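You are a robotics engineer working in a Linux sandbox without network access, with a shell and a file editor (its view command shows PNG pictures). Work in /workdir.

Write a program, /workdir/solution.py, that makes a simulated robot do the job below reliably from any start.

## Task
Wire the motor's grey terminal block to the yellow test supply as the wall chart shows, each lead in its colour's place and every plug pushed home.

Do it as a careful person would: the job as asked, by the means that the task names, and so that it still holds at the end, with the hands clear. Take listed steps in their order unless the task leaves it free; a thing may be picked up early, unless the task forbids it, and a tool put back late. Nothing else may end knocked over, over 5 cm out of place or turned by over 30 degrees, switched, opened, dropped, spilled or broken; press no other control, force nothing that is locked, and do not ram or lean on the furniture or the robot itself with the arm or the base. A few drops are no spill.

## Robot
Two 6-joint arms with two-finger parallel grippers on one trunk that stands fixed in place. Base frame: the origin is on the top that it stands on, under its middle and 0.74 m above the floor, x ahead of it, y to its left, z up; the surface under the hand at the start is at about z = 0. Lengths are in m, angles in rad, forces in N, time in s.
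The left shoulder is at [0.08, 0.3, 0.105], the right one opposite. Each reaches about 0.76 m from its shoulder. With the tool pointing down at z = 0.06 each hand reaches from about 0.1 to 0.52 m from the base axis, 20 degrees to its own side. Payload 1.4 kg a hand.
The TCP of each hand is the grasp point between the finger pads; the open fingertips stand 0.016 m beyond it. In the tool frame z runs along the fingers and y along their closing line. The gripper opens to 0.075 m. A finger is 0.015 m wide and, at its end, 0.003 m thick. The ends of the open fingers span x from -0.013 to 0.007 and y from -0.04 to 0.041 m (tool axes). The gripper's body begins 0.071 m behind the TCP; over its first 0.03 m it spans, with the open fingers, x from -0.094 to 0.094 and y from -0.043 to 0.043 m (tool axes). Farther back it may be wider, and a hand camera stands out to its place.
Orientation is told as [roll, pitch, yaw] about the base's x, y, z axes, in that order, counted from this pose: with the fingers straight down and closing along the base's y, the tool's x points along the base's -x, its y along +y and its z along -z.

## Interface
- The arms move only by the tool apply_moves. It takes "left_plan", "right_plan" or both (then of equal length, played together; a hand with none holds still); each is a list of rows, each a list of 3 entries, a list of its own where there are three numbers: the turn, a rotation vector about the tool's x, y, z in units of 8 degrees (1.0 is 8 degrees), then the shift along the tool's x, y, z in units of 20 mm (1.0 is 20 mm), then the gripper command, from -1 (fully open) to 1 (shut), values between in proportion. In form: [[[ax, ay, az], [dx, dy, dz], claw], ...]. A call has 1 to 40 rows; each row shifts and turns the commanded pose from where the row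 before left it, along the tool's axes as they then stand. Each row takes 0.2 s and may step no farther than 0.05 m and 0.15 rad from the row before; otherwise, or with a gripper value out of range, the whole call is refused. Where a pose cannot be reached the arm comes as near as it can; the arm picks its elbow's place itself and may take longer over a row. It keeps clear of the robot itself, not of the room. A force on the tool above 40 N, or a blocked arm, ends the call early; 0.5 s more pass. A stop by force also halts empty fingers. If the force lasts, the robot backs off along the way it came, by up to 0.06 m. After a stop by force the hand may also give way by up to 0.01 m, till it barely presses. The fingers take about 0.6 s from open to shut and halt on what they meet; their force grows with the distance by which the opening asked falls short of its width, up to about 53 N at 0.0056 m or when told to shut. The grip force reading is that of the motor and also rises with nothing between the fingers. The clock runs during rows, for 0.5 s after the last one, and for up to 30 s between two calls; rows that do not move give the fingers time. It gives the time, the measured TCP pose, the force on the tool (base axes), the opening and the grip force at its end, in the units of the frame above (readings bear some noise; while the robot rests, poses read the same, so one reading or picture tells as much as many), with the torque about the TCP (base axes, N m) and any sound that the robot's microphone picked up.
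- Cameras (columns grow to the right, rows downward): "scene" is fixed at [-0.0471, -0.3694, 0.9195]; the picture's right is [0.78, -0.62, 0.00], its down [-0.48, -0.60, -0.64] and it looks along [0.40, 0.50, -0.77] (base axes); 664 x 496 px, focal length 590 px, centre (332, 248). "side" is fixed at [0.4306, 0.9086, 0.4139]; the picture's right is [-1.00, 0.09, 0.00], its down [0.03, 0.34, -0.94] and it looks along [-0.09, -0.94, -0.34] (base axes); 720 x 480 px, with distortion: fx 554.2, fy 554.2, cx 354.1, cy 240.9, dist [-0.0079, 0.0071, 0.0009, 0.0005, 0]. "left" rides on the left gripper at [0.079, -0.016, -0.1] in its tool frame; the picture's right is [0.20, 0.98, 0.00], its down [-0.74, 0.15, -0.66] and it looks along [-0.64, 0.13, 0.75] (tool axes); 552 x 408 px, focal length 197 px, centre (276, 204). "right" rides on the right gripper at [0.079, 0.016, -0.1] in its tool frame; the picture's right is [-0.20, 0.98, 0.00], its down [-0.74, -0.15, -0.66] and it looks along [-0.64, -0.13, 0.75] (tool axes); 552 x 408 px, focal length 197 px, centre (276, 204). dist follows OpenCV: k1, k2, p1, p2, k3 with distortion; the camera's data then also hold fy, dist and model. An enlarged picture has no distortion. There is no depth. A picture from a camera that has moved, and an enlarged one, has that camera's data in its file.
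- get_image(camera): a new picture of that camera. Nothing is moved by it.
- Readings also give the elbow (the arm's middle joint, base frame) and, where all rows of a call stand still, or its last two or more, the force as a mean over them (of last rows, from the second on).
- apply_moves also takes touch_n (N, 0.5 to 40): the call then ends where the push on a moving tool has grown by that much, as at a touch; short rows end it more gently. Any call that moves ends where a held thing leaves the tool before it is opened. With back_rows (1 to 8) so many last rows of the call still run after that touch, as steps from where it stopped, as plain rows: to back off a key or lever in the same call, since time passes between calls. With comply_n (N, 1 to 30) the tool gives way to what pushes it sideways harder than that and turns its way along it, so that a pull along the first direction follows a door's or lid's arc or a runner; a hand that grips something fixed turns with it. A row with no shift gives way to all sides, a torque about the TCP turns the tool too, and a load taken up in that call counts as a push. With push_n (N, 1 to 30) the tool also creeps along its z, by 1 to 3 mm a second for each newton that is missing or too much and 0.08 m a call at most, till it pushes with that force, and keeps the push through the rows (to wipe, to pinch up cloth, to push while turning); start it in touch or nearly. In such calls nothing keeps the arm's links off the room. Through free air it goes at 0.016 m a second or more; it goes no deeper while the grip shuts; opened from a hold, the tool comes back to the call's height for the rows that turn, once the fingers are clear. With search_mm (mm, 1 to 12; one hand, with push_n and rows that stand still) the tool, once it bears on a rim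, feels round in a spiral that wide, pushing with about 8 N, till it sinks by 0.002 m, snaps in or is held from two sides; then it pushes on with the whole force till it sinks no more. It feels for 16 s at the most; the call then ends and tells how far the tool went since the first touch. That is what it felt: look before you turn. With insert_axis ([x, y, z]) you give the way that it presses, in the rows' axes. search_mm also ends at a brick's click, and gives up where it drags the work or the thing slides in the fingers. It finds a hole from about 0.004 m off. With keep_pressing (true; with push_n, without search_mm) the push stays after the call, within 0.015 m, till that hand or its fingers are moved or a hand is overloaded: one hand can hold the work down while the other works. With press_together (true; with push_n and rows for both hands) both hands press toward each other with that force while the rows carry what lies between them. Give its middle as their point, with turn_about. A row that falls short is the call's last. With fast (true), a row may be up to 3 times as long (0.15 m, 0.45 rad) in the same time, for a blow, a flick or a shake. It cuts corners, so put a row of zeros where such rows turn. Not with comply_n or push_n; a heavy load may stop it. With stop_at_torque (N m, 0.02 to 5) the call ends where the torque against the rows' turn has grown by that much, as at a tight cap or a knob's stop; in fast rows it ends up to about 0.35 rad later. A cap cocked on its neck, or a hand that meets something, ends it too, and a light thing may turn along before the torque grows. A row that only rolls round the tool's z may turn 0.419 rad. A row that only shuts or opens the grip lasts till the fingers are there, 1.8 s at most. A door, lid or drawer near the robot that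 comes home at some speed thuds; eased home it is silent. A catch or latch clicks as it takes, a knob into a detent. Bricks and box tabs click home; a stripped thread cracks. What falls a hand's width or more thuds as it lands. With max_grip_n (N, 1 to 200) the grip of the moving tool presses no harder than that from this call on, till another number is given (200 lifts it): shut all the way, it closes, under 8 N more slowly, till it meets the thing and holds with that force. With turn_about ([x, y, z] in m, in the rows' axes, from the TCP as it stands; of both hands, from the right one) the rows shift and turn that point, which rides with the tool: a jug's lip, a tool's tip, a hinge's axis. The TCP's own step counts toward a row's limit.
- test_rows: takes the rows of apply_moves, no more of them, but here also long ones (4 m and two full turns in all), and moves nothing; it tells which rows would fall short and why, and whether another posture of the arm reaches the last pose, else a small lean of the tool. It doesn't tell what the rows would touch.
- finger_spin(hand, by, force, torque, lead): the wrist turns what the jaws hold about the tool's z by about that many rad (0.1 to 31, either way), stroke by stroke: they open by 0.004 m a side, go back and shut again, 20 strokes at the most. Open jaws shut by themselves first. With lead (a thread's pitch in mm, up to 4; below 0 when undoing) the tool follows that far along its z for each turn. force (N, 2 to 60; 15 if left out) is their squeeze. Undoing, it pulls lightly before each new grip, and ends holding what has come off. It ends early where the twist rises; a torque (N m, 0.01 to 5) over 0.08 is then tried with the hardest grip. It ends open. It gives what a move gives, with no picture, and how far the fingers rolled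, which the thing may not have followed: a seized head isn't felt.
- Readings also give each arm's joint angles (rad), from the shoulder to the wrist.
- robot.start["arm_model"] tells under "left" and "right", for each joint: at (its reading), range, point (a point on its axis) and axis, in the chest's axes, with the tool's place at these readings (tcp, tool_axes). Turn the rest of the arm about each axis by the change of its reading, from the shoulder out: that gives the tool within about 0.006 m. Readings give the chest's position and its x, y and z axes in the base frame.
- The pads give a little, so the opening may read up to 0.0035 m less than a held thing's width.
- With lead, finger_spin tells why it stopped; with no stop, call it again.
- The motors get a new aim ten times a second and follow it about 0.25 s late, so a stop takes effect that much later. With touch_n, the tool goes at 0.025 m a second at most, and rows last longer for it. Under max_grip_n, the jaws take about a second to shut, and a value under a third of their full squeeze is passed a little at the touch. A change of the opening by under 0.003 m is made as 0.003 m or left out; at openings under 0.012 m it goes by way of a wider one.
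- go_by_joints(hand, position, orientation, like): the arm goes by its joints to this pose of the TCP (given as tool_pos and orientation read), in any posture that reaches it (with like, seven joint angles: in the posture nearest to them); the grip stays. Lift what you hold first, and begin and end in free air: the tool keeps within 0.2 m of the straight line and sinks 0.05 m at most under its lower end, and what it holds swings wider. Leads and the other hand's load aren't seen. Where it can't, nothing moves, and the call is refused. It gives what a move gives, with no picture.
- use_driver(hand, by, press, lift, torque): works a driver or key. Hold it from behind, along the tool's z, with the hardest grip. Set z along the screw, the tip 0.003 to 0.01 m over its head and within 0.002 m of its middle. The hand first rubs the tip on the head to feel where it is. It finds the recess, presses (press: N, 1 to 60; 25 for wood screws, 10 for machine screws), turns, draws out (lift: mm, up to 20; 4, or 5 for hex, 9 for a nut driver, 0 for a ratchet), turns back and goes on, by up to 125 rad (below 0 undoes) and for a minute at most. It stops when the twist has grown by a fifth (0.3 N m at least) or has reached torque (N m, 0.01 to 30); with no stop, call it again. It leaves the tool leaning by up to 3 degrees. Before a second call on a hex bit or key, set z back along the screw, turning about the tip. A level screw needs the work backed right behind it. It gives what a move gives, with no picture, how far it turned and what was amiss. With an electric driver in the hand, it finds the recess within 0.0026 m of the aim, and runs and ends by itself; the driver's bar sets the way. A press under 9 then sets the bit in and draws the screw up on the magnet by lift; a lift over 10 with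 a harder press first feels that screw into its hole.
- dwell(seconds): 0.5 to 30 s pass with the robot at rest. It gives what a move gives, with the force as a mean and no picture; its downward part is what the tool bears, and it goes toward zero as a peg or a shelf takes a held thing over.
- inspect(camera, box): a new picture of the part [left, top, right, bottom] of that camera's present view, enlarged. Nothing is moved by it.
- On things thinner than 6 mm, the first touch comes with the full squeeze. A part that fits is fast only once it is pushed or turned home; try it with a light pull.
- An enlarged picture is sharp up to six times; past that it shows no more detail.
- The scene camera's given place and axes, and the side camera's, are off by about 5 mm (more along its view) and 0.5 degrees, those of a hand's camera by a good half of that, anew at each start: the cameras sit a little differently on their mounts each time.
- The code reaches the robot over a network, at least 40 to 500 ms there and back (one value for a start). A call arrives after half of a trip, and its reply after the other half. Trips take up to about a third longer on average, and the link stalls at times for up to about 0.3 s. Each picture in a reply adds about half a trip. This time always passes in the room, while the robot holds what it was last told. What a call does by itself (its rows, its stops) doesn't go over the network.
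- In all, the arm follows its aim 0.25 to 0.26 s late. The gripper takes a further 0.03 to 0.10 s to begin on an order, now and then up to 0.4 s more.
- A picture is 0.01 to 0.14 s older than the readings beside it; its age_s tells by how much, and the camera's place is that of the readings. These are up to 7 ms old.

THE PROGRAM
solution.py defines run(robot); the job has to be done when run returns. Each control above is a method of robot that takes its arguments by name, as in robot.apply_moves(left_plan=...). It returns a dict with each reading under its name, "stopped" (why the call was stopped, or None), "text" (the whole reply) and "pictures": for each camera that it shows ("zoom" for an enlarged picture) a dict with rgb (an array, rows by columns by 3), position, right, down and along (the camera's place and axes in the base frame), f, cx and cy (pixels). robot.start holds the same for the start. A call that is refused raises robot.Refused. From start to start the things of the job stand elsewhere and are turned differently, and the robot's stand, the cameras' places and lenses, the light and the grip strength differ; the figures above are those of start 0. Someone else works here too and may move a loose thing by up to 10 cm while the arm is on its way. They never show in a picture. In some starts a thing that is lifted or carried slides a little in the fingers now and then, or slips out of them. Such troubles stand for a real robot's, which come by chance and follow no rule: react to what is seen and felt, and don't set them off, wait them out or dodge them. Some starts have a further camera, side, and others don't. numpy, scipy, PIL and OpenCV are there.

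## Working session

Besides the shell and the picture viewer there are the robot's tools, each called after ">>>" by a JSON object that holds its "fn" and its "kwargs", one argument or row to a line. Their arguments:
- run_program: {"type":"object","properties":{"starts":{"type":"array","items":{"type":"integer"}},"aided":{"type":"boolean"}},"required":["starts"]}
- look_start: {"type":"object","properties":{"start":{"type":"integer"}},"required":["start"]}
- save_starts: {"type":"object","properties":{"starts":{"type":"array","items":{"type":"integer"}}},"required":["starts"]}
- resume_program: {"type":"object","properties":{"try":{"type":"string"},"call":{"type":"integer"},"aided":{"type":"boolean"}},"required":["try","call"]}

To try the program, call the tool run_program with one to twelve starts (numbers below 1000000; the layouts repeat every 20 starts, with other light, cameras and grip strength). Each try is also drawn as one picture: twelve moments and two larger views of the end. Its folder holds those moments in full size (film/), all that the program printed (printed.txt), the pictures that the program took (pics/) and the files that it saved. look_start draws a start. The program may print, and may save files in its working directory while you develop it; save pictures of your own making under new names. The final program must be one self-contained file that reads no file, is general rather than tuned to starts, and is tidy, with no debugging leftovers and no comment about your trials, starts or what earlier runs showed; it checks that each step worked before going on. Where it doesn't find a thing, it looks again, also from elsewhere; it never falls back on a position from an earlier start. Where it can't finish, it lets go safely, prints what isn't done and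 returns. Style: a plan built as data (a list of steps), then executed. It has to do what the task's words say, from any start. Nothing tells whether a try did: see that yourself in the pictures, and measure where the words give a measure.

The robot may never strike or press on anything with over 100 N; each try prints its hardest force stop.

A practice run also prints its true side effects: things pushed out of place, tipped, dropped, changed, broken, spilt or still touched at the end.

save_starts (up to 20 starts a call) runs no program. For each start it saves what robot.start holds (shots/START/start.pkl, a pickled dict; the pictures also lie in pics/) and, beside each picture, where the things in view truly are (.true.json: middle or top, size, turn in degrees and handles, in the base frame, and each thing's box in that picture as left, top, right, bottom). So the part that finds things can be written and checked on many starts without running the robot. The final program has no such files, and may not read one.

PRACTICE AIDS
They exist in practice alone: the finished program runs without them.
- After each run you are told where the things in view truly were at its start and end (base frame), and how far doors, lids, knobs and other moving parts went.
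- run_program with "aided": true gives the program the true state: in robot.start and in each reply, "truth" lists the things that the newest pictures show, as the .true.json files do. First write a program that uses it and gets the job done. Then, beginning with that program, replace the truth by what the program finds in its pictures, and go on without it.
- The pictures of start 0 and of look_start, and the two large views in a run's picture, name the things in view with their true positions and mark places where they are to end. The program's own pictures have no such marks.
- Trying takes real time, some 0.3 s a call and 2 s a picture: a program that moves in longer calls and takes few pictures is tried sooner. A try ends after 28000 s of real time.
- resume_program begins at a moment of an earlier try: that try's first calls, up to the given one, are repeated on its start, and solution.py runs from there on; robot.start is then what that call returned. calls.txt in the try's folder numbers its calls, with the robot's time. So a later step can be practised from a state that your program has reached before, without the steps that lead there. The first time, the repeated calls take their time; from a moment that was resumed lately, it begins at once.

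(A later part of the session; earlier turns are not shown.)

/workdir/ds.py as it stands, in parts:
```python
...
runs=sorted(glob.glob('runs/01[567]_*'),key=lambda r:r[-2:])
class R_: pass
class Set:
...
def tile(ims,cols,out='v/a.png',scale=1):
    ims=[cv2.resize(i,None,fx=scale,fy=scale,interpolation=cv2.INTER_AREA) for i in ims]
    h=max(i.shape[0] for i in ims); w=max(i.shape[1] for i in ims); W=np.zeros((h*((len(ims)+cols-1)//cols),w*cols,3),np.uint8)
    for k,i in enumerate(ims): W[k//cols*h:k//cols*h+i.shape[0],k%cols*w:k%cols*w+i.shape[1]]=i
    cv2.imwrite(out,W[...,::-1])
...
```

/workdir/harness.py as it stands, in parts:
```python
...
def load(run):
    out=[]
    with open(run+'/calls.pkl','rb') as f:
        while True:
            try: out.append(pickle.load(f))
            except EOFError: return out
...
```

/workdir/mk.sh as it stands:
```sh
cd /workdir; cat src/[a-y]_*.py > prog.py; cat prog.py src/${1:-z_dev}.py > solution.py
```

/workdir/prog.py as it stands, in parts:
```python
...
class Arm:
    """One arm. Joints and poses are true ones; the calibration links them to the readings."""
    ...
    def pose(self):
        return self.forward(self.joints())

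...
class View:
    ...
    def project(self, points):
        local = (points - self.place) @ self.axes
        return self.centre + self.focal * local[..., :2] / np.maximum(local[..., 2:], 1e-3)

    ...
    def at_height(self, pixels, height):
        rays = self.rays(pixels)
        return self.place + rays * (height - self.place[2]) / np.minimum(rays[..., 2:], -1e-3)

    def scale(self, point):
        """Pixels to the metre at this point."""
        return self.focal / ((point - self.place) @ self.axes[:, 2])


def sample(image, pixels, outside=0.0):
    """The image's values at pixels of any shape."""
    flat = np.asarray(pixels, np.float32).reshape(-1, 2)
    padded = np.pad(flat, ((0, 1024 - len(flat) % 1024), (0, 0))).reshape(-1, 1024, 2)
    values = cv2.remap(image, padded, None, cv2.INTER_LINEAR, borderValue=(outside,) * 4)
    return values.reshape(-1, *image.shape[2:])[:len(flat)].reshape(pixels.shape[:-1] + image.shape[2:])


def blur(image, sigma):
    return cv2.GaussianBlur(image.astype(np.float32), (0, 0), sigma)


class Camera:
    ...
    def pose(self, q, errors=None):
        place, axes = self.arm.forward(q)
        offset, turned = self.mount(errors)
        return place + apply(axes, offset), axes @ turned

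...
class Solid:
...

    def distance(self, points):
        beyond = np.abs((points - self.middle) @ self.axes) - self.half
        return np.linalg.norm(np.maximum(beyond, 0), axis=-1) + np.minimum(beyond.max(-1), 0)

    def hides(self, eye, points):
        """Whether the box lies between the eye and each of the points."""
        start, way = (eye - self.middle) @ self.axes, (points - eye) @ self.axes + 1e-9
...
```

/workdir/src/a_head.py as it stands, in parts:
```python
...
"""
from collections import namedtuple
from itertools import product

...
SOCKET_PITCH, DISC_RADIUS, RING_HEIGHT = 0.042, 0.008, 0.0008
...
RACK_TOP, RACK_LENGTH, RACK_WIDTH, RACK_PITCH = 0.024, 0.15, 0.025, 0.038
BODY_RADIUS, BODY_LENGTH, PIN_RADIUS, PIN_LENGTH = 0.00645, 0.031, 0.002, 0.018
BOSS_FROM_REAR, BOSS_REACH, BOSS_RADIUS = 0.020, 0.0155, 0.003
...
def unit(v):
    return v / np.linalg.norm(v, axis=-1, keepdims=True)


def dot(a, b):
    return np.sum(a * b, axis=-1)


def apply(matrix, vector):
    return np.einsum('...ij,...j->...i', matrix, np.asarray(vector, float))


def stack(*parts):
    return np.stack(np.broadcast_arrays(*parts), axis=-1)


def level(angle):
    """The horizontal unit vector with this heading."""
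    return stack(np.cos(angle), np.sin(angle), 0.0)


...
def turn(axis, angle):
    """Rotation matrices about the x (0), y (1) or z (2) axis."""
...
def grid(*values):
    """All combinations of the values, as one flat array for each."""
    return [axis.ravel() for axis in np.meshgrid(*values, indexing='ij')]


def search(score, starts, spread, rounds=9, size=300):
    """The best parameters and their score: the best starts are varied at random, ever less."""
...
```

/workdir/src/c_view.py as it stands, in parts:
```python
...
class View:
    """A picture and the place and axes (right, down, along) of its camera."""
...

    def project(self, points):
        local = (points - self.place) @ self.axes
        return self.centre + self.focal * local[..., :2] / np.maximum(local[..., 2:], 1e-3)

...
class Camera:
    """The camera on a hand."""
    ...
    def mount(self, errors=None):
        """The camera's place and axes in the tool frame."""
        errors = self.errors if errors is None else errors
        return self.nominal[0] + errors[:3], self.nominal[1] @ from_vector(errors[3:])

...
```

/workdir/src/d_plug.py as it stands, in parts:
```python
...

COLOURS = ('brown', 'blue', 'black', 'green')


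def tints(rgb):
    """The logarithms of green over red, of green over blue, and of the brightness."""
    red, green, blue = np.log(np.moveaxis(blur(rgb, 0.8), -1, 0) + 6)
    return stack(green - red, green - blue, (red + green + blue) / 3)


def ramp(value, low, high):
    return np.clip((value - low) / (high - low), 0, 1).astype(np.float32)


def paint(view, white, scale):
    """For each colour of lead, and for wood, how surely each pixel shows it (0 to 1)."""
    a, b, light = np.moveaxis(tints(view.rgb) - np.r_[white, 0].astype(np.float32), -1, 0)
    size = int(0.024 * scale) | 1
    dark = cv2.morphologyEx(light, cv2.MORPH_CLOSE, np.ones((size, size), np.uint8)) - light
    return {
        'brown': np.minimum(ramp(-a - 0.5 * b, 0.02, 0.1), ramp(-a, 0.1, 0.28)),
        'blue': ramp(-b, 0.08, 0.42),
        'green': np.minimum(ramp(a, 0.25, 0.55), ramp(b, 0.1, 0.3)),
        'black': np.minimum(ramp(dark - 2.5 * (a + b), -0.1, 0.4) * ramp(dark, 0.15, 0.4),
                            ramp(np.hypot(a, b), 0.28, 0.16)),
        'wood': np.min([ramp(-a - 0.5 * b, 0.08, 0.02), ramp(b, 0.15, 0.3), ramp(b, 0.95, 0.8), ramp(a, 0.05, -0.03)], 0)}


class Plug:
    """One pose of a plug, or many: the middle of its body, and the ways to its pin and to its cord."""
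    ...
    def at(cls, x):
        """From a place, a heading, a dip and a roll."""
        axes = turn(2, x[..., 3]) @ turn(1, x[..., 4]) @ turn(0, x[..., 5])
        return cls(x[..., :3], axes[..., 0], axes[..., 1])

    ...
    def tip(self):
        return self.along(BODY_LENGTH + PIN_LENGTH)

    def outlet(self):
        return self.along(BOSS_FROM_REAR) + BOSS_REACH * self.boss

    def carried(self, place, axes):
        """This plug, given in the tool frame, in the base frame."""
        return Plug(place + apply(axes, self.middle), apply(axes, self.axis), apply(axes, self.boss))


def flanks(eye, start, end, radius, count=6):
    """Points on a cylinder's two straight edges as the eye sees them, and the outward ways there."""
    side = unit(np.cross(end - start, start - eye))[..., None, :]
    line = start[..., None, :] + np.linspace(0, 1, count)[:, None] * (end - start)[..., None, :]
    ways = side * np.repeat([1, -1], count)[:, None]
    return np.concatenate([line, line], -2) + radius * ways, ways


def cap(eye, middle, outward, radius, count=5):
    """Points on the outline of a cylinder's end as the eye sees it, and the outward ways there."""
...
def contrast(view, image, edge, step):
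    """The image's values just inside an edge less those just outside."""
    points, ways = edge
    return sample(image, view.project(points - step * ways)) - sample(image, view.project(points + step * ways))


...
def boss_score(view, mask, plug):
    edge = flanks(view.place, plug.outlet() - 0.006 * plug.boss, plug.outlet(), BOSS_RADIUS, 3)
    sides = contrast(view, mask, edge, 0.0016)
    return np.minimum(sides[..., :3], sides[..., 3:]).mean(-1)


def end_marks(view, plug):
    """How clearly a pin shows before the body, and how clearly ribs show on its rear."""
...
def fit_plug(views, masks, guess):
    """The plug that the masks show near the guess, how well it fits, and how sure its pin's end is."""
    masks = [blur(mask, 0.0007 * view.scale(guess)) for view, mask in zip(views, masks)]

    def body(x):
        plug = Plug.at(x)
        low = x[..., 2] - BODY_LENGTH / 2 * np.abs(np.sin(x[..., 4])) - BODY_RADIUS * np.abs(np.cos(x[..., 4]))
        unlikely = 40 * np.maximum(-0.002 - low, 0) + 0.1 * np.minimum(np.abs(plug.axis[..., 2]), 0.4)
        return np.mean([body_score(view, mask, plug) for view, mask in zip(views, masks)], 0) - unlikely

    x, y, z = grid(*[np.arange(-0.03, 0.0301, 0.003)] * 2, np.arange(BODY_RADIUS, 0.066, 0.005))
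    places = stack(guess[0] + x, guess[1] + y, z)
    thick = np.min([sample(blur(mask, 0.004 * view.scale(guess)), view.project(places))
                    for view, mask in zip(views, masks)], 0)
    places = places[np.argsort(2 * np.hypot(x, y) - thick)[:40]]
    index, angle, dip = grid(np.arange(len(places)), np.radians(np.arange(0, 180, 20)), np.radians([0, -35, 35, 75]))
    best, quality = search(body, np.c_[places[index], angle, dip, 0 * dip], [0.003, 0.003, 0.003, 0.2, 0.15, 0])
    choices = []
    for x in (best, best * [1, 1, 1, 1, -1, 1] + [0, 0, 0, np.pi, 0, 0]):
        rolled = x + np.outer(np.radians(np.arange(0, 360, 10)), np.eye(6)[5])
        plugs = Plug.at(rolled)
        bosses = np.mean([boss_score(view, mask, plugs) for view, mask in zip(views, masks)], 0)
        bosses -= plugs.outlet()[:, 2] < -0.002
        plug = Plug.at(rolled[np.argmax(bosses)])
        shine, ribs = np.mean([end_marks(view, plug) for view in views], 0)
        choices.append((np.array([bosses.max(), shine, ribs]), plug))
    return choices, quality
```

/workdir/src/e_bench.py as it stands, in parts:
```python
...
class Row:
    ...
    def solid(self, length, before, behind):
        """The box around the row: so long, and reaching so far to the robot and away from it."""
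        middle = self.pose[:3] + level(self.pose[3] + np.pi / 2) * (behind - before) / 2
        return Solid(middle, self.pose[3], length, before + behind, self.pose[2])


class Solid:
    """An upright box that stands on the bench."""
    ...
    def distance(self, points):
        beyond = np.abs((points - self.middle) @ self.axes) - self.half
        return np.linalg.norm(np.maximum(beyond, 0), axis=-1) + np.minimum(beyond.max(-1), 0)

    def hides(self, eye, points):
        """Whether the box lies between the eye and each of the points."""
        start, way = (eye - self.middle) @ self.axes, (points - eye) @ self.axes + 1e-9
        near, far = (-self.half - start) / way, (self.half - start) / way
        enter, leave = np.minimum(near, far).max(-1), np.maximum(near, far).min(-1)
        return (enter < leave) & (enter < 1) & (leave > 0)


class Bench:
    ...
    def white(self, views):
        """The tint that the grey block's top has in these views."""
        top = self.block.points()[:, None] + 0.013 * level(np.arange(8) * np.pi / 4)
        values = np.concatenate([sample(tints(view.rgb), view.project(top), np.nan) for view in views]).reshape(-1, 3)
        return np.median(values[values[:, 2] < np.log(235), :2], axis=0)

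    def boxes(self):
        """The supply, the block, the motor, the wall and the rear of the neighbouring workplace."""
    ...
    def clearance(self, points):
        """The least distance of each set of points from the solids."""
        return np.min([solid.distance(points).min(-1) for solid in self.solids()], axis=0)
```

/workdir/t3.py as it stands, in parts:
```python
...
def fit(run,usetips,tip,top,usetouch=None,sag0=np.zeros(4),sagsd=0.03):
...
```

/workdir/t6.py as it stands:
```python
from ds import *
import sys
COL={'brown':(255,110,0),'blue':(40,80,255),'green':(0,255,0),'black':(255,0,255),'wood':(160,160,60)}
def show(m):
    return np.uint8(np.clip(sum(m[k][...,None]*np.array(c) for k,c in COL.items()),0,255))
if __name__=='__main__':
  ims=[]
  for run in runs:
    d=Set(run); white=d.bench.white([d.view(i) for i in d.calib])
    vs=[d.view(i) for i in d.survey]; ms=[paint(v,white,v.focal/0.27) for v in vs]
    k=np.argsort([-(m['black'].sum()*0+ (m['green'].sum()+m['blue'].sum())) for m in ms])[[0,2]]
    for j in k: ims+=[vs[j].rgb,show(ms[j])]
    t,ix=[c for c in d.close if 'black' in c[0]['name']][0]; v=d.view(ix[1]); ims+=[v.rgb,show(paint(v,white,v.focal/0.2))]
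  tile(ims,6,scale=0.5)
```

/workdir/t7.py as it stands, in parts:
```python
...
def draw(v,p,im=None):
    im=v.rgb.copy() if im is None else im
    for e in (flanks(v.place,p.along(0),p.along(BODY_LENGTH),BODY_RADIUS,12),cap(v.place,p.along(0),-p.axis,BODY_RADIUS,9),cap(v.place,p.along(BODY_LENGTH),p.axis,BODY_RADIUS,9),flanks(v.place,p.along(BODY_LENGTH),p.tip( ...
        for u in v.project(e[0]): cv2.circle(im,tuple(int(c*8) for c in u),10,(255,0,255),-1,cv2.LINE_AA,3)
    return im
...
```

View /workdir/v/a.png

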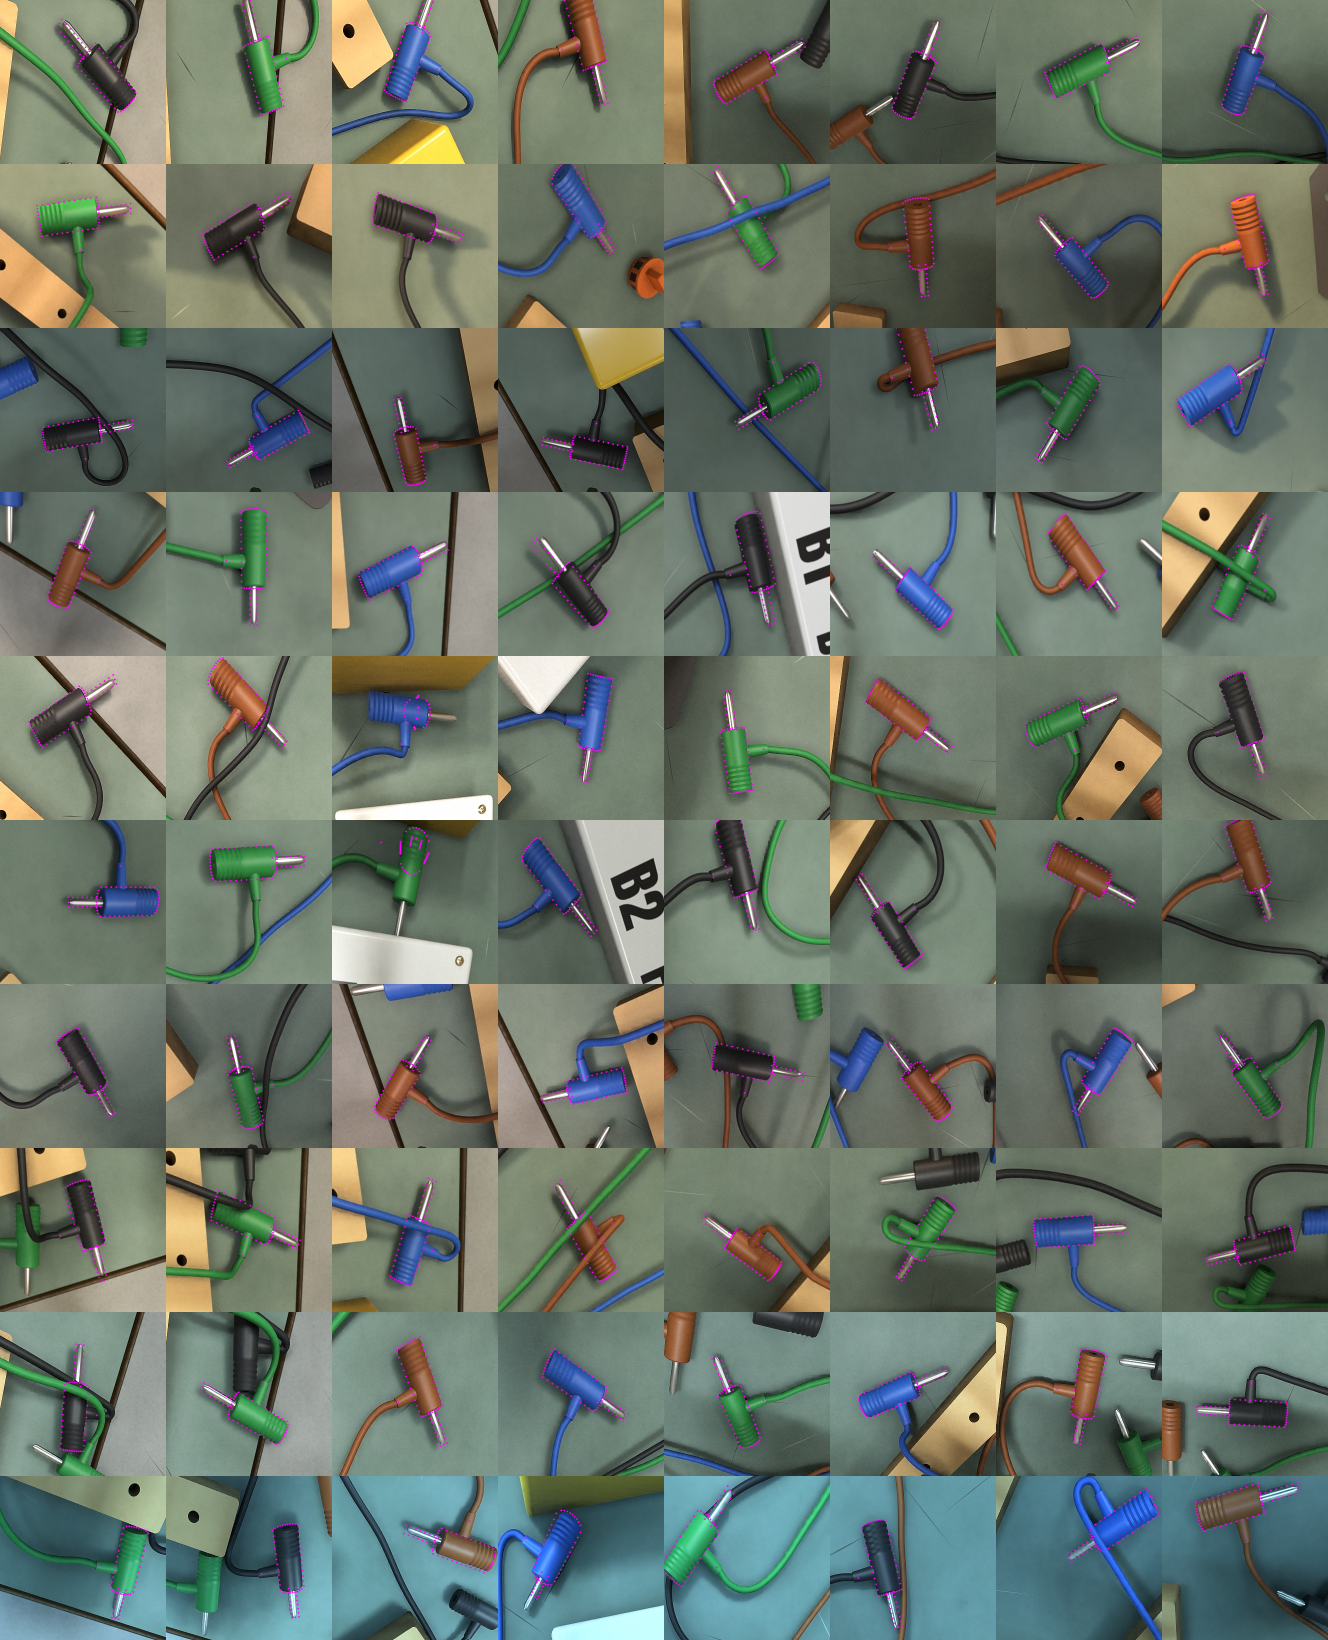

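```bash
cd /workdir
python3 - <<'E'
import re
s=open('/workdir/src/d_plug.py').read()
a=s.index("    choices = []\n"); 
s=s[:a]+'''    choices = []
    for x in (best, best * [1, 1, 1, 1, -1, 1] + [0, 0, 0, np.pi, 0, 0]):
        rolled = x + np.outer(np.radians(np.arange(0, 360, 10)), np.eye(6)[5])
        plugs = Plug.at(rolled)
        bosses = np.mean([boss_score(view, mask, plugs) for view, mask in zip(views, masks)], 0)
        bosses -= plugs.outlet()[:, 2] < -0.002
        plug = Plug.at(rolled[np.argmax(bosses)])
        shine, ribs = np.mean([end_marks(view, plug) for view in views], 0)
        choices.append((bosses.max() + 0.6 * shine + 6 * ribs, plug))
    (worse, _), (better, plug) = sorted(choices, key=lambda choice: choice[0])
    return plug, quality, better - worse


def lumps(view, mask, height, least, most):
    """The places where the mask shows something whose half width lies in this range."""
    depth = cv2.distanceTransform(np.uint8(blur(mask, 1.0) > 0.45), cv2.DIST_L2, 5)
    depth = blur(depth, 1.5)
    rows, columns = np.nonzero((depth > 2) & (depth >= cv2.dilate(depth, np.ones((15, 15), np.uint8))))
    points = view.at_height(stack(columns, rows).astype(float), height)
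    half = depth[rows, columns] / view.scale(points)
    return points[(half > least) & (half < most)]


'''
s=s.replace("np.minimum(ramp(-a - 0.5 * b, 0.02, 0.1), ramp(-a, 0.1, 0.28))","np.minimum(ramp(-a - 0.5 * b, 0.03, 0.11), ramp(-a, 0.1, 0.28))")
open('/workdir/src/d_plug.py','w').write(s)
s=open('/workdir/src/e_bench.py').read()
s=s.rstrip()+'''

    def shows(self, view, points):
        """Which of the points lie in the view's picture with no fixed thing before them."""
        pixels = view.project(points)
        inside = ((pixels > 0) & (pixels < np.array(view.rgb.shape[1::-1]) - 1)).all(-1)
        return inside & ~np.any([solid.hides(view.place, points) for solid in self.robot + self.boxes()], 0)


def fit_rack(views, masks, guess):
    """The pose of the rack that the wood masks show near the guess, and how well it fits."""
    along, across = np.linspace(-0.06, 0.06, 7), np.array([-0.006, 0.006])
    edge = np.r_[[(x, side * RACK_WIDTH / 2, 0) for x in along for side in (-1, 1)],
                 [(side * RACK_LENGTH / 2, y, 0) for y in across for side in (-1, 1, -1, 1)]]
    ways = np.trunc(edge / [RACK_LENGTH / 2, RACK_WIDTH / 2, 1] * 1.001)

    def score(x):
        inner, outer = (stack(x[:, 0], x[:, 1], RACK_TOP)[:, None] + (edge + step * ways) @ turn(2, -x[:, 2])
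                        for step in (-0.004, 0.004))
        steps = np.array([sample(mask, view.project(inner), np.nan) - np.minimum(*(
            sample(mask, view.project(outer * [1, 1, level]), np.nan) for level in (0, 1)))
            for view, mask in zip(views, masks)])
        return (np.nansum(steps, 0) / np.maximum(np.isfinite(steps).sum(0), 1)).mean(-1)

    angle, shift = grid(np.radians(np.arange(0, 180, 6)), np.arange(-0.07, 0.071, 0.01))
    best, quality = search(score, np.c_[guess[:2] + shift[:, None] * level(angle)[:, :2], angle], [0.005, 0.005, 0.05])
    return np.r_[best[:2], RACK_TOP, best[2]], quality


'''
open('/workdir/src/e_bench.py','w').write(s)
E
cat > t8.py <<'E'
from ds import *
import time
ims=[]
for run in runs:
    d=Set(run); b=d.bench; white=b.white([d.view(i) for i in d.calib]); vs=[d.view(i) for i in d.survey]; ms=[paint(v,white,v.focal/0.27) for v in vs]
    t0=time.process_time()
    c=np.vstack([(lambda p:p[b.shows(v,p)])(lumps(v,m['wood'],RACK_TOP,0.008,0.025)) for v,m in zip(vs,ms)])
    mid=(b.supply.pose[:3]+b.block.pose[:3])/2; A=turn(2,b.block.pose[3]+np.pi/2)
    c=c[(b.clearance(c[:,None])>0.02)&(np.abs((c-mid)@A+[0.16,0,0])<[0.25,0.4,1]).all(1)]
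    out=[]; n=len(c)
    while len(c):
        g=c[0]; k=[i for i,v in enumerate(vs) if b.shows(v,g[None])[0] or np.abs(v.project(g)-[276,204]).max()<400]
        p,q=fit_rack([vs[i] for i in k],[blur(ms[i]['wood'],2) for i in k],g)
        out.append((((p[:3]-mid)@A)[:2].round(3).tolist(),round(float(np.degrees(p[3]-b.block.pose[3])%180)),round(float(q),2)))
        c=c[1:]; c=c[Solid(p,p[3],0.15,0.025,0.05).distance(c)>0.02]
    print(run[-2:],n,out,'%.1fs'%(time.process_time()-t0))
    t0=time.process_time()
    tr=np.array([t['centre'] for t,_ in d.close]); dy=b.block.pose[3]+np.pi/2; tr=d.arm.base+(tr-d.arm.base)@turn(2,dy).T; res=[]
    for col in COLOURS:
        C=[]
        for v,m in zip(vs,ms):
            p=lumps(v,m[col],0.008,0.0038,0.011)
            p=p[b.shows(v,p)&(b.clearance(p[:,None])>0)&(np.abs((p-mid)@A+[0.16,0,0])<[0.25,0.42,1]).all(1)]
            for g in p:
                pl,q,s=fit_plug([v],[m[col]],g); C.append((q,s,g))
        C.sort(key=lambda c:-c[0]-0.1*c[1]); K=[]
        for q,s,g in C:
            if all(np.linalg.norm(g-k[2])>0.022 for k in K): K.append((q,s,g))
        own=tr[[col in t['name'] for t,_ in d.close]]
        res.append(col+' '+' '.join('%s%.2f/%.1f'%('*' if np.linalg.norm(own-g,axis=1).min()<0.025 else '',q,s) for q,s,g in K[:4])+' (%d)'%len(C))
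    print('    ',' | '.join(res),'%.1fs'%(time.process_time()-t0))
E
bash mk.sh z_data; python3 t8.py
```

```text
20 47 [([-0.147, -0.242], 92, 0.91), ([-0.106, -0.354], 90, 0.58), ([-0.147, 0.185], 91, 0.92)] 0.2s
     brown *0.95/2.9 *0.90/1.2 0.79/0.1 0.43/0.2 (13) | blue *0.95/2.7 *0.75/1.8 (4) | black *0.83/3.6 *0.81/0.1 0.77/0.1 0.75/0.1 (20) | green *0.91/2.5 *0.93/1.7 (4) 1.4s
21 33 [([-0.145, -0.242], 91, 0.89), ([-0.103, -0.357], 90, 0.64), ([-0.147, 0.183], 91, 0.77), ([-0.068, 0.134], 178, 0.36)] 0.2s
     brown *0.95/4.4 *0.85/2.1 (9) | blue *0.93/2.1 *0.89/1.9 *0.92/1.4 0.36/1.1 (12) | black *0.87/2.2 *0.87/0.0 0.71/0.0 (5) | green *0.92/2.3 *0.89/1.0 (7) 1.1s
22 12 [([-0.148, -0.24], 90, 0.47), ([-0.147, 0.187], 90, 0.68)] 0.1s
     brown *0.93/2.8 0.92/2.5 *0.91/2.2 0.71/0.5 (18) | blue *0.88/2.9 *0.88/0.4 (3) | black *0.89/2.2 *0.89/2.1 *0.86/0.1 0.72/0.1 (14) | green *0.93/2.6 *0.83/2.4 0.41/0.5 0.41/0.5 (6) 1.4s
23 35 [([-0.149, -0.238], 90, 0.97), ([-0.107, -0.354], 91, 0.61), ([-0.147, 0.186], 90, 0.81)] 0.2s
     brown *0.90/1.6 *0.90/1.4 0.76/0.4 (7) | blue *0.91/1.6 *0.87/1.1 (15) | black *0.79/2.1 0.80/0.3 0.77/0.2 0.76/0.0 (16) | green *0.75/3.9 *0.94/1.9 (12) 1.7s
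24 31 [([-0.146, -0.241], 90, 0.93), ([-0.102, -0.355], 90, 0.61), ([-0.147, 0.184], 90, 0.9)] 0.2s
     brown *0.94/2.7 *0.92/2.1 0.69/0.6 0.66/0.2 (16) | blue *0.88/1.9 *0.85/0.5 (5) | black *0.84/0.5 *0.83/0.4 0.82/0.2 0.75/0.5 (6) | green *0.94/3.1 *0.90/1.8 (5) 1.1s
25 30 [([-0.147, -0.24], 91, 0.93), ([-0.106, -0.356], 91, 0.52), ([-0.146, 0.185], 90, 0.97)] 0.2s
     brown *0.94/1.9 *0.84/0.4 0.69/0.4 0.64/0.1 (13) | blue 0.91/2.6 *0.91/1.9 (8) | black *0.77/3.0 0.79/2.4 0.80/0.1 *0.73/0.1 (11) | green *0.94/1.7 *0.85/0.4 (6) 1.3s
26 33 [([-0.147, -0.239], 91, 0.83), ([-0.142, -0.358], 93, 0.46), ([-0.147, 0.187], 90, 0.81)] 0.2s
     brown *0.93/2.8 *0.88/2.5 0.70/0.3 (9) | blue *0.91/1.8 *0.91/1.7 (7) | black *0.86/0.0 *0.80/0.1 *0.79/0.2 0.72/0.2 (10) | green *0.93/1.7 *0.86/1.6 (8) 1.2s
27 41 [([-0.148, -0.241], 91, 0.87), ([-0.108, -0.357], 88, 0.57), ([-0.146, 0.185], 90, 0.92)] 0.2s
     brown *0.94/1.4 *0.85/0.1 0.68/0.6 0.45/0.0 (11) | blue *0.90/2.8 *0.80/1.4 *0.80/0.2 (9) | black *0.90/0.4 *0.82/0.3 0.75/0.2 (9) | green *0.89/1.8 *0.91/0.1 (8) 1.4s
28 45 [([-0.147, -0.24], 90, 0.83), ([-0.107, -0.356], 91, 0.6), ([-0.145, 0.186], 89, 0.71)] 0.2s
     brown *0.94/2.7 *0.95/2.1 0.66/0.7 (11) | blue *0.93/2.3 *0.95/0.1 (9) | black *0.84/2.3 *0.82/0.3 0.84/0.0 0.77/0.5 (32) | green *0.93/2.3 *0.87/2.0 (9) 2.1s
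29 26 [([-0.147, -0.24], 92, 0.54), ([-0.11, -0.357], 91, 0.33), ([-0.146, 0.186], 90, 0.7)] 0.2s
     brown 0.95/3.3 0.93/2.8 0.65/0.9 0.39/0.0 (12) | blue 0.87/2.8 *0.80/1.9 (10) | black *0.86/2.9 *0.76/2.5 0.76/0.0 0.75/0.0 (17) | green 0.93/2.4 0.90/1.1 (5) 1.6s
```

```bash
cd /workdir; cat > t9.py <<'E'
from ds import *
from t6 import show
ims=[]
for run in runs:
    d=Set(run); b=d.bench; white=b.white([d.view(i) for i in d.calib]); vs=[d.view(i) for i in d.survey]
    mid=(b.supply.pose[:3]+b.block.pose[:3])/2*[1,1,0]; A=turn(2,b.block.pose[3]+np.pi/2); out=[]
    for c in ([-0.147,-0.24,0.024],[-0.147,0.186,0.024]):
        P=mid+(np.array(c)+stack(*grid(np.linspace(-.07,.07,29),[-.008,.008]),0.))@A.T
        v=max(vs,key=lambda v:b.shows(v,P).sum()); T=sample(tints(v.rgb),v.project(P[b.shows(v,P)]))-np.r_[white,0]
        out.append(np.percentile(T,[20,50,80],axis=0).T.round(2).tolist())
        if run[-2:] in('22','29','28','21'): ims+=[v.rgb,show(paint(v,white,v.focal/0.27))]
    print(run[-2:],white.round(2),out)
tile(ims,4,scale=0.6)
E
python3 t9.py
```

```text
20 [-0.01  0.06] [[[-0.23, -0.21, -0.21], [0.38, 0.39, 0.41], [4.87, 4.92, 5.01]], [[-0.24, -0.22, -0.19], [0.39, 0.41, 0.44], [5.07, 5.16, 5.26]]]
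21 [-0.07  0.08] [[[-0.22, -0.21, -0.2], [0.37, 0.39, 0.42], [5.06, 5.13, 5.19]], [[-0.23, -0.22, -0.21], [0.37, 0.39, 0.4], [4.9, 5.02, 5.09]]]
22 [ 0.03 -0.01] [[[-0.25, -0.23, -0.22], [0.35, 0.37, 0.39], [4.79, 4.85, 4.95]], [[-0.23, -0.22, -0.21], [0.36, 0.39, 0.42], [4.84, 4.94, 5.01]]]
23 [0.   0.01] [[[-0.22, -0.2, -0.19], [0.36, 0.37, 0.4], [5.08, 5.15, 5.19]], [[-0.24, -0.23, -0.21], [0.38, 0.4, 0.42], [5.05, 5.1, 5.18]]]
24 [-0.03  0.06] [[[-0.2, -0.17, -0.16], [0.34, 0.36, 0.39], [5.12, 5.2, 5.26]], [[-0.21, -0.16, -0.11], [0.34, 0.36, 0.39], [5.22, 5.28, 5.33]]]
25 [0.01 0.03] [[[-0.22, -0.18, -0.17], [0.35, 0.36, 0.39], [5.03, 5.17, 5.23]], [[-0.21, -0.19, -0.18], [0.34, 0.37, 0.39], [5.05, 5.12, 5.17]]]
26 [-0.04  0.  ] [[[-0.23, -0.22, -0.21], [0.37, 0.39, 0.41], [4.94, 5.04, 5.07]], [[-0.24, -0.22, -0.2], [0.37, 0.39, 0.41], [5.11, 5.19, 5.25]]]
27 [0.   0.05] [[[-0.23, -0.22, -0.2], [0.37, 0.39, 0.41], [5.02, 5.06, 5.14]], [[-0.23, -0.2, -0.17], [0.37, 0.39, 0.43], [4.89, 5.06, 5.17]]]
28 [ 0.06 -0.02] [[[-0.21, -0.17, -0.17], [0.34, 0.36, 0.39], [5.13, 5.23, 5.26]], [[-0.18, -0.17, -0.13], [0.31, 0.35, 0.37], [5.23, 5.3, 5.35]]]
29 [ 0.31 -0.12] [[[-0.23, -0.21, -0.19], [0.3, 0.33, 0.35], [4.91, 5.07, 5.26]], [[-0.22, -0.2, -0.18], [0.32, 0.35, 0.37], [5.2, 5.27, 5.33]]]
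```

View /workdir/v/a.png

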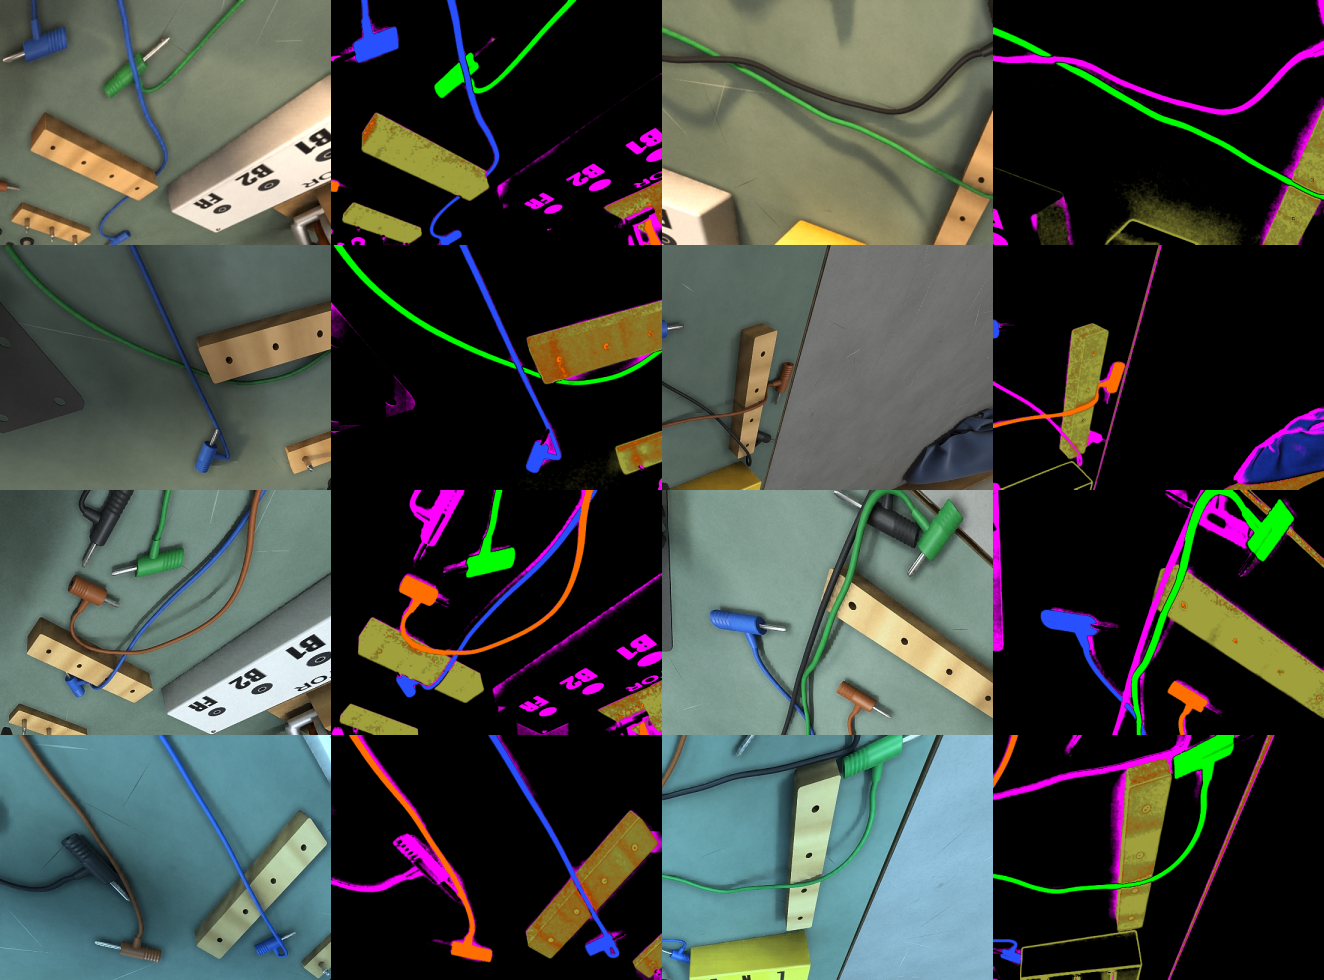

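```bash
cd /workdir; python3 - <<'E'
s=open('/workdir/src/d_plug.py').read()
s=s.replace("np.minimum(ramp(-a - 0.5 * b, 0.03, 0.11), ramp(-a, 0.1, 0.28))","np.minimum(ramp(-a - 0.5 * b, 0.07, 0.16), ramp(-a, 0.1, 0.28))")
s=s.replace("np.min([ramp(-a - 0.5 * b, 0.08, 0.02), ramp(b, 0.15, 0.3), ramp(b, 0.95, 0.8), ramp(a, 0.05, -0.03)], 0)","np.min([ramp(-a - 0.5 * b, 0.16, 0.09), ramp(b, 0.15, 0.27), ramp(b, 0.95, 0.8),\n                        ramp(a, 0.02, -0.06)], 0)")
s=s.replace("unlikely = 40 * np.maximum(-0.002 - low, 0) + 0.1 * np.minimum(np.abs(plug.axis[..., 2]), 0.4)",
"""unlikely = (40 * np.maximum(-0.002 - low, 0) + doubt * 8 * np.clip(low - 0.003, 0, 0.01)
                    + doubt * 0.2 * np.minimum(np.abs(plug.axis[..., 2]), 0.5))""")
s=s.replace("""for view, mask in zip(views, masks)]

    def body""","""for view, mask in zip(views, masks)]
    doubt = 1 / len(views) ** 2

    def body""")
s=s.replace("places[np.argsort(2 * np.hypot(x, y) - thick)[:40]]","places[np.argsort(2 * np.hypot(x, y) + 3 * doubt * z - thick)[:40]]")
open('/workdir/src/d_plug.py','w').write(s)
E
bash mk.sh z_data; python3 t8.py
```

```text
20 29 [([-0.147, -0.242], 92, 0.95), ([-0.106, -0.355], 89, 0.63), ([-0.149, 0.185], 90, 0.95), ([-0.304, 0.267], 87, 0.34), ([-0.365, 0.328], 2, 0.34)] 0.3s
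     brown *0.95/3.4 *0.94/2.8 0.69/0.7 (11) | blue *0.95/2.7 *0.79/1.8 (4) | black *0.83/3.1 *0.78/0.4 0.71/0.3 0.70/0.3 (20) | green *0.91/2.6 *0.93/1.7 (4) 1.3s
21 26 [([-0.145, -0.242], 91, 0.93), ([-0.104, -0.357], 90, 0.65), ([-0.15, 0.184], 89, 0.9), ([-0.336, 0.332], 180, 0.56)] 0.2s
     brown *0.95/4.1 *0.79/2.5 (7) | blue *0.93/2.6 *0.88/2.7 *0.92/0.6 0.35/1.3 (12) | black *0.87/2.2 *0.75/1.9 0.65/0.0 (5) | green *0.92/2.3 *0.89/1.0 (7) 1.1s
22 26 [([-0.146, -0.24], 91, 0.99), ([-0.105, -0.361], 91, 0.64), ([-0.147, 0.187], 90, 0.87)] 0.2s
     brown *0.94/2.9 *0.92/2.2 0.64/2.1 (8) | blue *0.91/2.6 *0.82/0.4 (3) | black *0.89/2.5 *0.89/2.4 *0.80/0.1 0.64/0.1 (14) | green *0.93/2.6 *0.83/2.6 0.41/0.5 0.41/0.5 (6) 1.1s
23 19 [([-0.149, -0.238], 90, 1.0), ([-0.108, -0.354], 90, 0.64), ([-0.148, 0.185], 90, 0.89)] 0.2s
     brown *0.92/1.6 *0.90/1.4 0.68/0.4 (6) | blue *0.92/1.6 *0.87/1.1 (15) | black *0.85/2.2 0.74/0.1 0.71/0.2 *0.58/1.4 (16) | green *0.94/1.9 *0.69/3.8 (12) 1.7s
24 36 [([-0.146, -0.241], 90, 0.96), ([-0.102, -0.355], 90, 0.64), ([-0.15, 0.184], 90, 0.94), ([-0.333, 0.334], 1, 0.58)] 0.3s
     brown *0.94/2.9 *0.92/2.2 0.64/0.9 (9) | blue *0.84/2.2 *0.90/0.3 (5) | black *0.85/2.6 *0.84/1.5 0.69/0.2 0.70/0.0 (6) | green *0.94/2.9 *0.90/1.8 (5) 0.9s
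25 32 [([-0.147, -0.24], 91, 0.98), ([-0.105, -0.356], 91, 0.58), ([-0.146, 0.185], 90, 0.98), ([-0.336, 0.323], 1, 0.38)] 0.3s
     brown *0.94/1.8 *0.82/0.1 0.66/0.6 (8) | blue *0.91/2.6 *0.91/1.9 (8) | black *0.77/2.8 0.79/2.4 0.71/0.4 0.66/0.2 (11) | green *0.94/1.7 *0.78/0.9 (6) 1.2s
26 28 [([-0.147, -0.239], 91, 1.0), ([-0.107, -0.356], 91, 0.63), ([-0.148, 0.187], 89, 0.9)] 0.2s
     brown *0.92/2.7 *0.90/2.5 0.68/0.3 (9) | blue *0.91/1.8 *0.89/1.9 *0.67/0.1 (7) | black *0.76/1.4 *0.78/0.1 0.65/0.2 0.63/0.1 (10) | green *0.93/1.8 *0.85/1.6 (8) 1.2s
27 21 [([-0.148, -0.241], 91, 0.92), ([-0.106, -0.357], 89, 0.63), ([-0.147, 0.185], 91, 0.96), ([-0.327, 0.28], 90, 0.43)] 0.2s
     brown *0.95/1.5 *0.75/0.5 0.68/0.6 (10) | blue *0.89/3.1 *0.86/1.8 (9) | black *0.90/0.7 *0.74/0.2 0.68/0.1 (9) | green *0.89/1.7 *0.85/0.1 (8) 1.2s
28 41 [([-0.147, -0.24], 90, 0.86), ([-0.106, -0.357], 90, 0.63), ([-0.145, 0.186], 89, 0.75), ([-0.331, 0.337], 0, 0.56)] 0.3s
     brown *0.94/2.5 *0.93/2.2 0.70/1.0 (11) | blue *0.93/2.3 *0.89/0.5 (9) | black *0.84/2.8 0.75/0.6 *0.76/0.3 0.77/0.1 (32) | green *0.93/2.2 *0.87/2.0 (9) 2.0s
29 35 [([-0.146, -0.241], 90, 0.88), ([-0.11, -0.356], 91, 0.58), ([-0.147, 0.185], 91, 0.91)] 0.3s
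     brown 0.95/3.3 0.94/2.9 0.64/1.1 (12) | blue 0.86/2.8 *0.88/1.1 (10) | black *0.84/2.8 *0.76/2.4 0.70/0.0 0.69/0.1 (17) | green 0.93/2.6 0.89/1.1 (5) 1.5s
```

```bash
cd /workdir; cat >> src/d_plug.py <<'E'
def hull(views, masks, middle, reach):
    """The points in the space around the middle that all the masks cover."""
    across = np.arange(-reach, reach, 0.002)
    points = stack(*grid(across + middle[0], across + middle[1], np.arange(0.002, 0.07, 0.002)))
    for view, mask in zip(views, masks):
        points = points[sample(blur(mask, 1.5), view.project(points)) > 0.75]
    return points


def held_plug(x):
    """A plug in the tool frame, from its tilt in the fingers' plane, two shifts, the hold and a skew."""
    tilt, shift, aside, hold, skew = np.moveaxis(x, -1, 0)
    axis = unit(stack(np.sin(tilt), skew, np.cos(tilt)))
    middle = PAD + stack(shift * np.cos(tilt), aside, -shift * np.sin(tilt))
    return Plug(middle + (BODY_LENGTH / 2 - hold)[..., None] * axis, axis, None)


def fit_held(views, eye, tilts):
    """The plug between the fingers, and how well its edges fit. The eye is the camera in the tool frame."""
    views = [view.moved(*eye) for view in views]

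    def scorer(step):
        images = [np.log(blur(view.rgb, 0.5 * step * view.scale(PAD)) + 15) for view in views]

        def score(x):
            plug = held_plug(x)
            rear, front = plug.along(0), plug.along(BODY_LENGTH)
            parts = ((flanks(eye[0], plug.along(0.014), plug.along(0.03), BODY_RADIUS), 1.0, 0.5),
                     (cap(eye[0], front, plug.axis, BODY_RADIUS, 8), 1.0, 0.5),
                     (cap(eye[0], rear, -plug.axis, BODY_RADIUS - 0.0003), 0.4, 0.4),
                     (flanks(eye[0], plug.along(0.039), plug.along(0.046), PIN_RADIUS, 4), 0.4, 0.3),
                     (cap(eye[0], plug.tip(), plug.axis, TIP_RADIUS), 0.6, 0.3))
            total = 0
            for (edge, weight, enough), (view, image) in product(parts, zip(views, images)):
                steps = np.linalg.norm(contrast(view, image, edge, step), axis=-1)
                total += weight * (steps / (steps + enough)).mean(-1)
            odd = (x[:, 1:] - [0, 0, HOLD, 0]) / [0.002, 0.0008, 0.004, 0.06]
            return total / (3.4 * len(views)) - 0.015 * dot(odd, odd)
        return score

    tilt, shift, hold = grid(tilts, (-0.002, 0, 0.002), np.arange(0.001, 0.013, 0.002))
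    spread = np.array([0.06, 0.001, 0.0004, 0.001, 0.02])
    rough = search(scorer(0.0009), stack(tilt, shift, 0.0, hold, 0.0), spread)[0]
    best, quality = search(scorer(0.0004), [rough], 0.7 * spread)
    return held_plug(best), quality


def fit_socket(view, guess, reach):
    """The middle of the socket's dark disc near the guess, and how clear its rim is."""
    image = np.log(blur(view.rgb[..., :2].mean(2), 0.0002 * view.scale(guess)) + 15)
    ways = level(np.linspace(0, 2 * np.pi, 48, endpoint=False))

    def score(x):
        rim = stack(x[:, 0], x[:, 1], guess[2])[:, None] + DISC_RADIUS * ways
        return np.clip(-contrast(view, image, (rim, ways), 0.0005), -0.3, 1).mean(-1)

    across = np.arange(-reach, reach, 0.0007)
    best, quality = search(score, guess[:2] + stack(*grid(across, across)), [0.0005, 0.0005], rounds=5, size=100)
    return np.r_[best, guess[2]], quality


E
python3 - <<'E'
def sub(f,a,b):
    s=open(f).read(); assert a in s,(f,a); open(f,'w').write(s.replace(a,b))
sub('src/d_plug.py','''    return sample(image, view.project(points - step * ways)) - sample(image, view.project(points + step * ways))''',
'''    inner, outer = (sample(image, view.project(points + shift * ways), np.nan) for shift in (-step, step))
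    return np.nan_to_num(inner - outer)''')
sub('src/d_plug.py',"COLOURS = ('brown', 'blue', 'black', 'green')\n","COLOURS = ('brown', 'blue', 'black', 'green')\nPAD = np.array([-0.001, 0, 0.0095])  # where the fingers press on a plug, in the tool frame\nHOLD = 0.005  # how far that is from the plug's rear\n")
sub('src/d_plug.py','''    def carried(self, place, axes):
        """This plug, given in the tool frame, in the base frame."""
        return Plug(place + apply(axes, self.middle), apply(axes, self.axis), apply(axes, self.boss))
''','''    def distance(self, points):
        """How far the points are from the surface of the body."""
        along = (points - self.middle) @ self.axis
        out = np.linalg.norm(points - self.middle - along[..., None] * self.axis, axis=-1)
        return np.maximum(np.abs(along) - BODY_LENGTH / 2, out - BODY_RADIUS)
''')
sub('src/a_head.py',"BODY_RADIUS, BODY_LENGTH, PIN_RADIUS, PIN_LENGTH = 0.00645, 0.031, 0.002, 0.018","BODY_RADIUS, BODY_LENGTH, PIN_RADIUS, PIN_LENGTH, TIP_RADIUS = 0.00645, 0.031, 0.002, 0.018, 0.0013")
sub('src/a_head.py',"from collections import namedtuple\n","from collections import Counter, namedtuple\nfrom copy import copy\n")
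sub('src/c_view.py','''    def project(self, points):''','''    def moved(self, place, axes):
        view = copy(self)
        view.place, view.axes = place, axes
        return view

    def project(self, points):''')
E
bash mk.sh z_data; cat > t10.py <<'E'
import json,glob,os
from ds import *
from t7 import draw
import harness
r=R_(); r.start=harness.load(runs[1])[0][2]; cam=Camera(Arm(r,'left'))
def V(f):
    j=json.load(open(f[:-3]+'json')); j['rgb']=cv2.imread(f)[...,::-1].copy(); return View(j)
sets=[['009',11],['009',19],['009',21],['009',23],['009',26],['009',30],['009',34],['009',36],['009',34,36],['009',53],['009',68],['009',72],['009',76],['009',78],['012',83],['012',83,85,89]]
ims=[]
for s in sets:
    vs=[V(f'runs/{s[0]}_start1/pics/{k:03d}_zoom.png') for k in s[1:]]
    p,q=fit_held(vs,cam.mount(),np.radians(np.arange(-110,111,5)))
    print(s,'q%.2f a%.1f'%(q,np.degrees(np.arctan2(p.axis[0],p.axis[2]))),'rear',(p.along(0)*1e3).round(1),'tip',(p.tip()*1e3).round(1))
    p.boss=np.zeros(3); ims.append(draw(vs[0].moved(*cam.mount()),p)[100:,130:-130])
tile(ims,6)
E
python3 t10.py
```

```text
['009', 11] q0.42 a-33.4 rear [ 3.4 -0.4  5.8] tip [-23.6   1.1  46.7]
['009', 19] q0.39 a-37.0 rear [3.8 0.  3.4] tip [-25.7   3.3  42.5]
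['009', 21] q0.27 a-30.7 rear [ 3.2 -0.4  7.4] tip [-21.8   2.8  49.4]
['009', 23] q0.31 a-35.3 rear [ 1.7 -0.3  6.2] tip [-26.5   3.8  46.1]
['009', 26] q0.31 a-13.7 rear [2.  0.9 4.3] tip [-9.5  5.2 51.7]
['009', 30] q0.35 a-12.8 rear [ 0.1 -0.1  3. ] tip [-10.7   0.9  50.8]
['009', 34] q0.43 a-12.5 rear [3.1 0.3 9.9] tip [-7.6  0.  57.8]
['009', 36] q0.31 a21.7 rear [-4.7 -0.2  1.9] tip [13.4 -1.5 47.4]
['009', 34, 36] q0.32 a-9.9 rear [2.6 0.3 7.5] tip [-5.8  1.4 55.7]
['009', 53] q0.32 a-11.3 rear [1.3 0.2 7.5] tip [-8.2  1.5 55.5]
['009', 68] q0.37 a-19.3 rear [ 1.1 -0.2  5.4] tip [-15.1   1.   51.6]
['009', 72] q0.41 a127.1 rear [-3.8 -0.3 12.6] tip [ 35.3  -0.8 -17. ]
['009', 76] q0.36 a53.4 rear [-7.9 -0.3  4.9] tip [31.4  0.8 34.1]
['009', 78] q0.40 a13.2 rear [-1.7  0.4  6.2] tip [ 9.4  4.2 53.7]
['012', 83] q0.40 a13.2 rear [-1.5  0.4  5.8] tip [ 9.6  4.1 53.4]
['012', 83, 85, 89] q0.36 a111.0 rear [-10.9   0.   12.5] tip [34.9  0.  -5.1]
```

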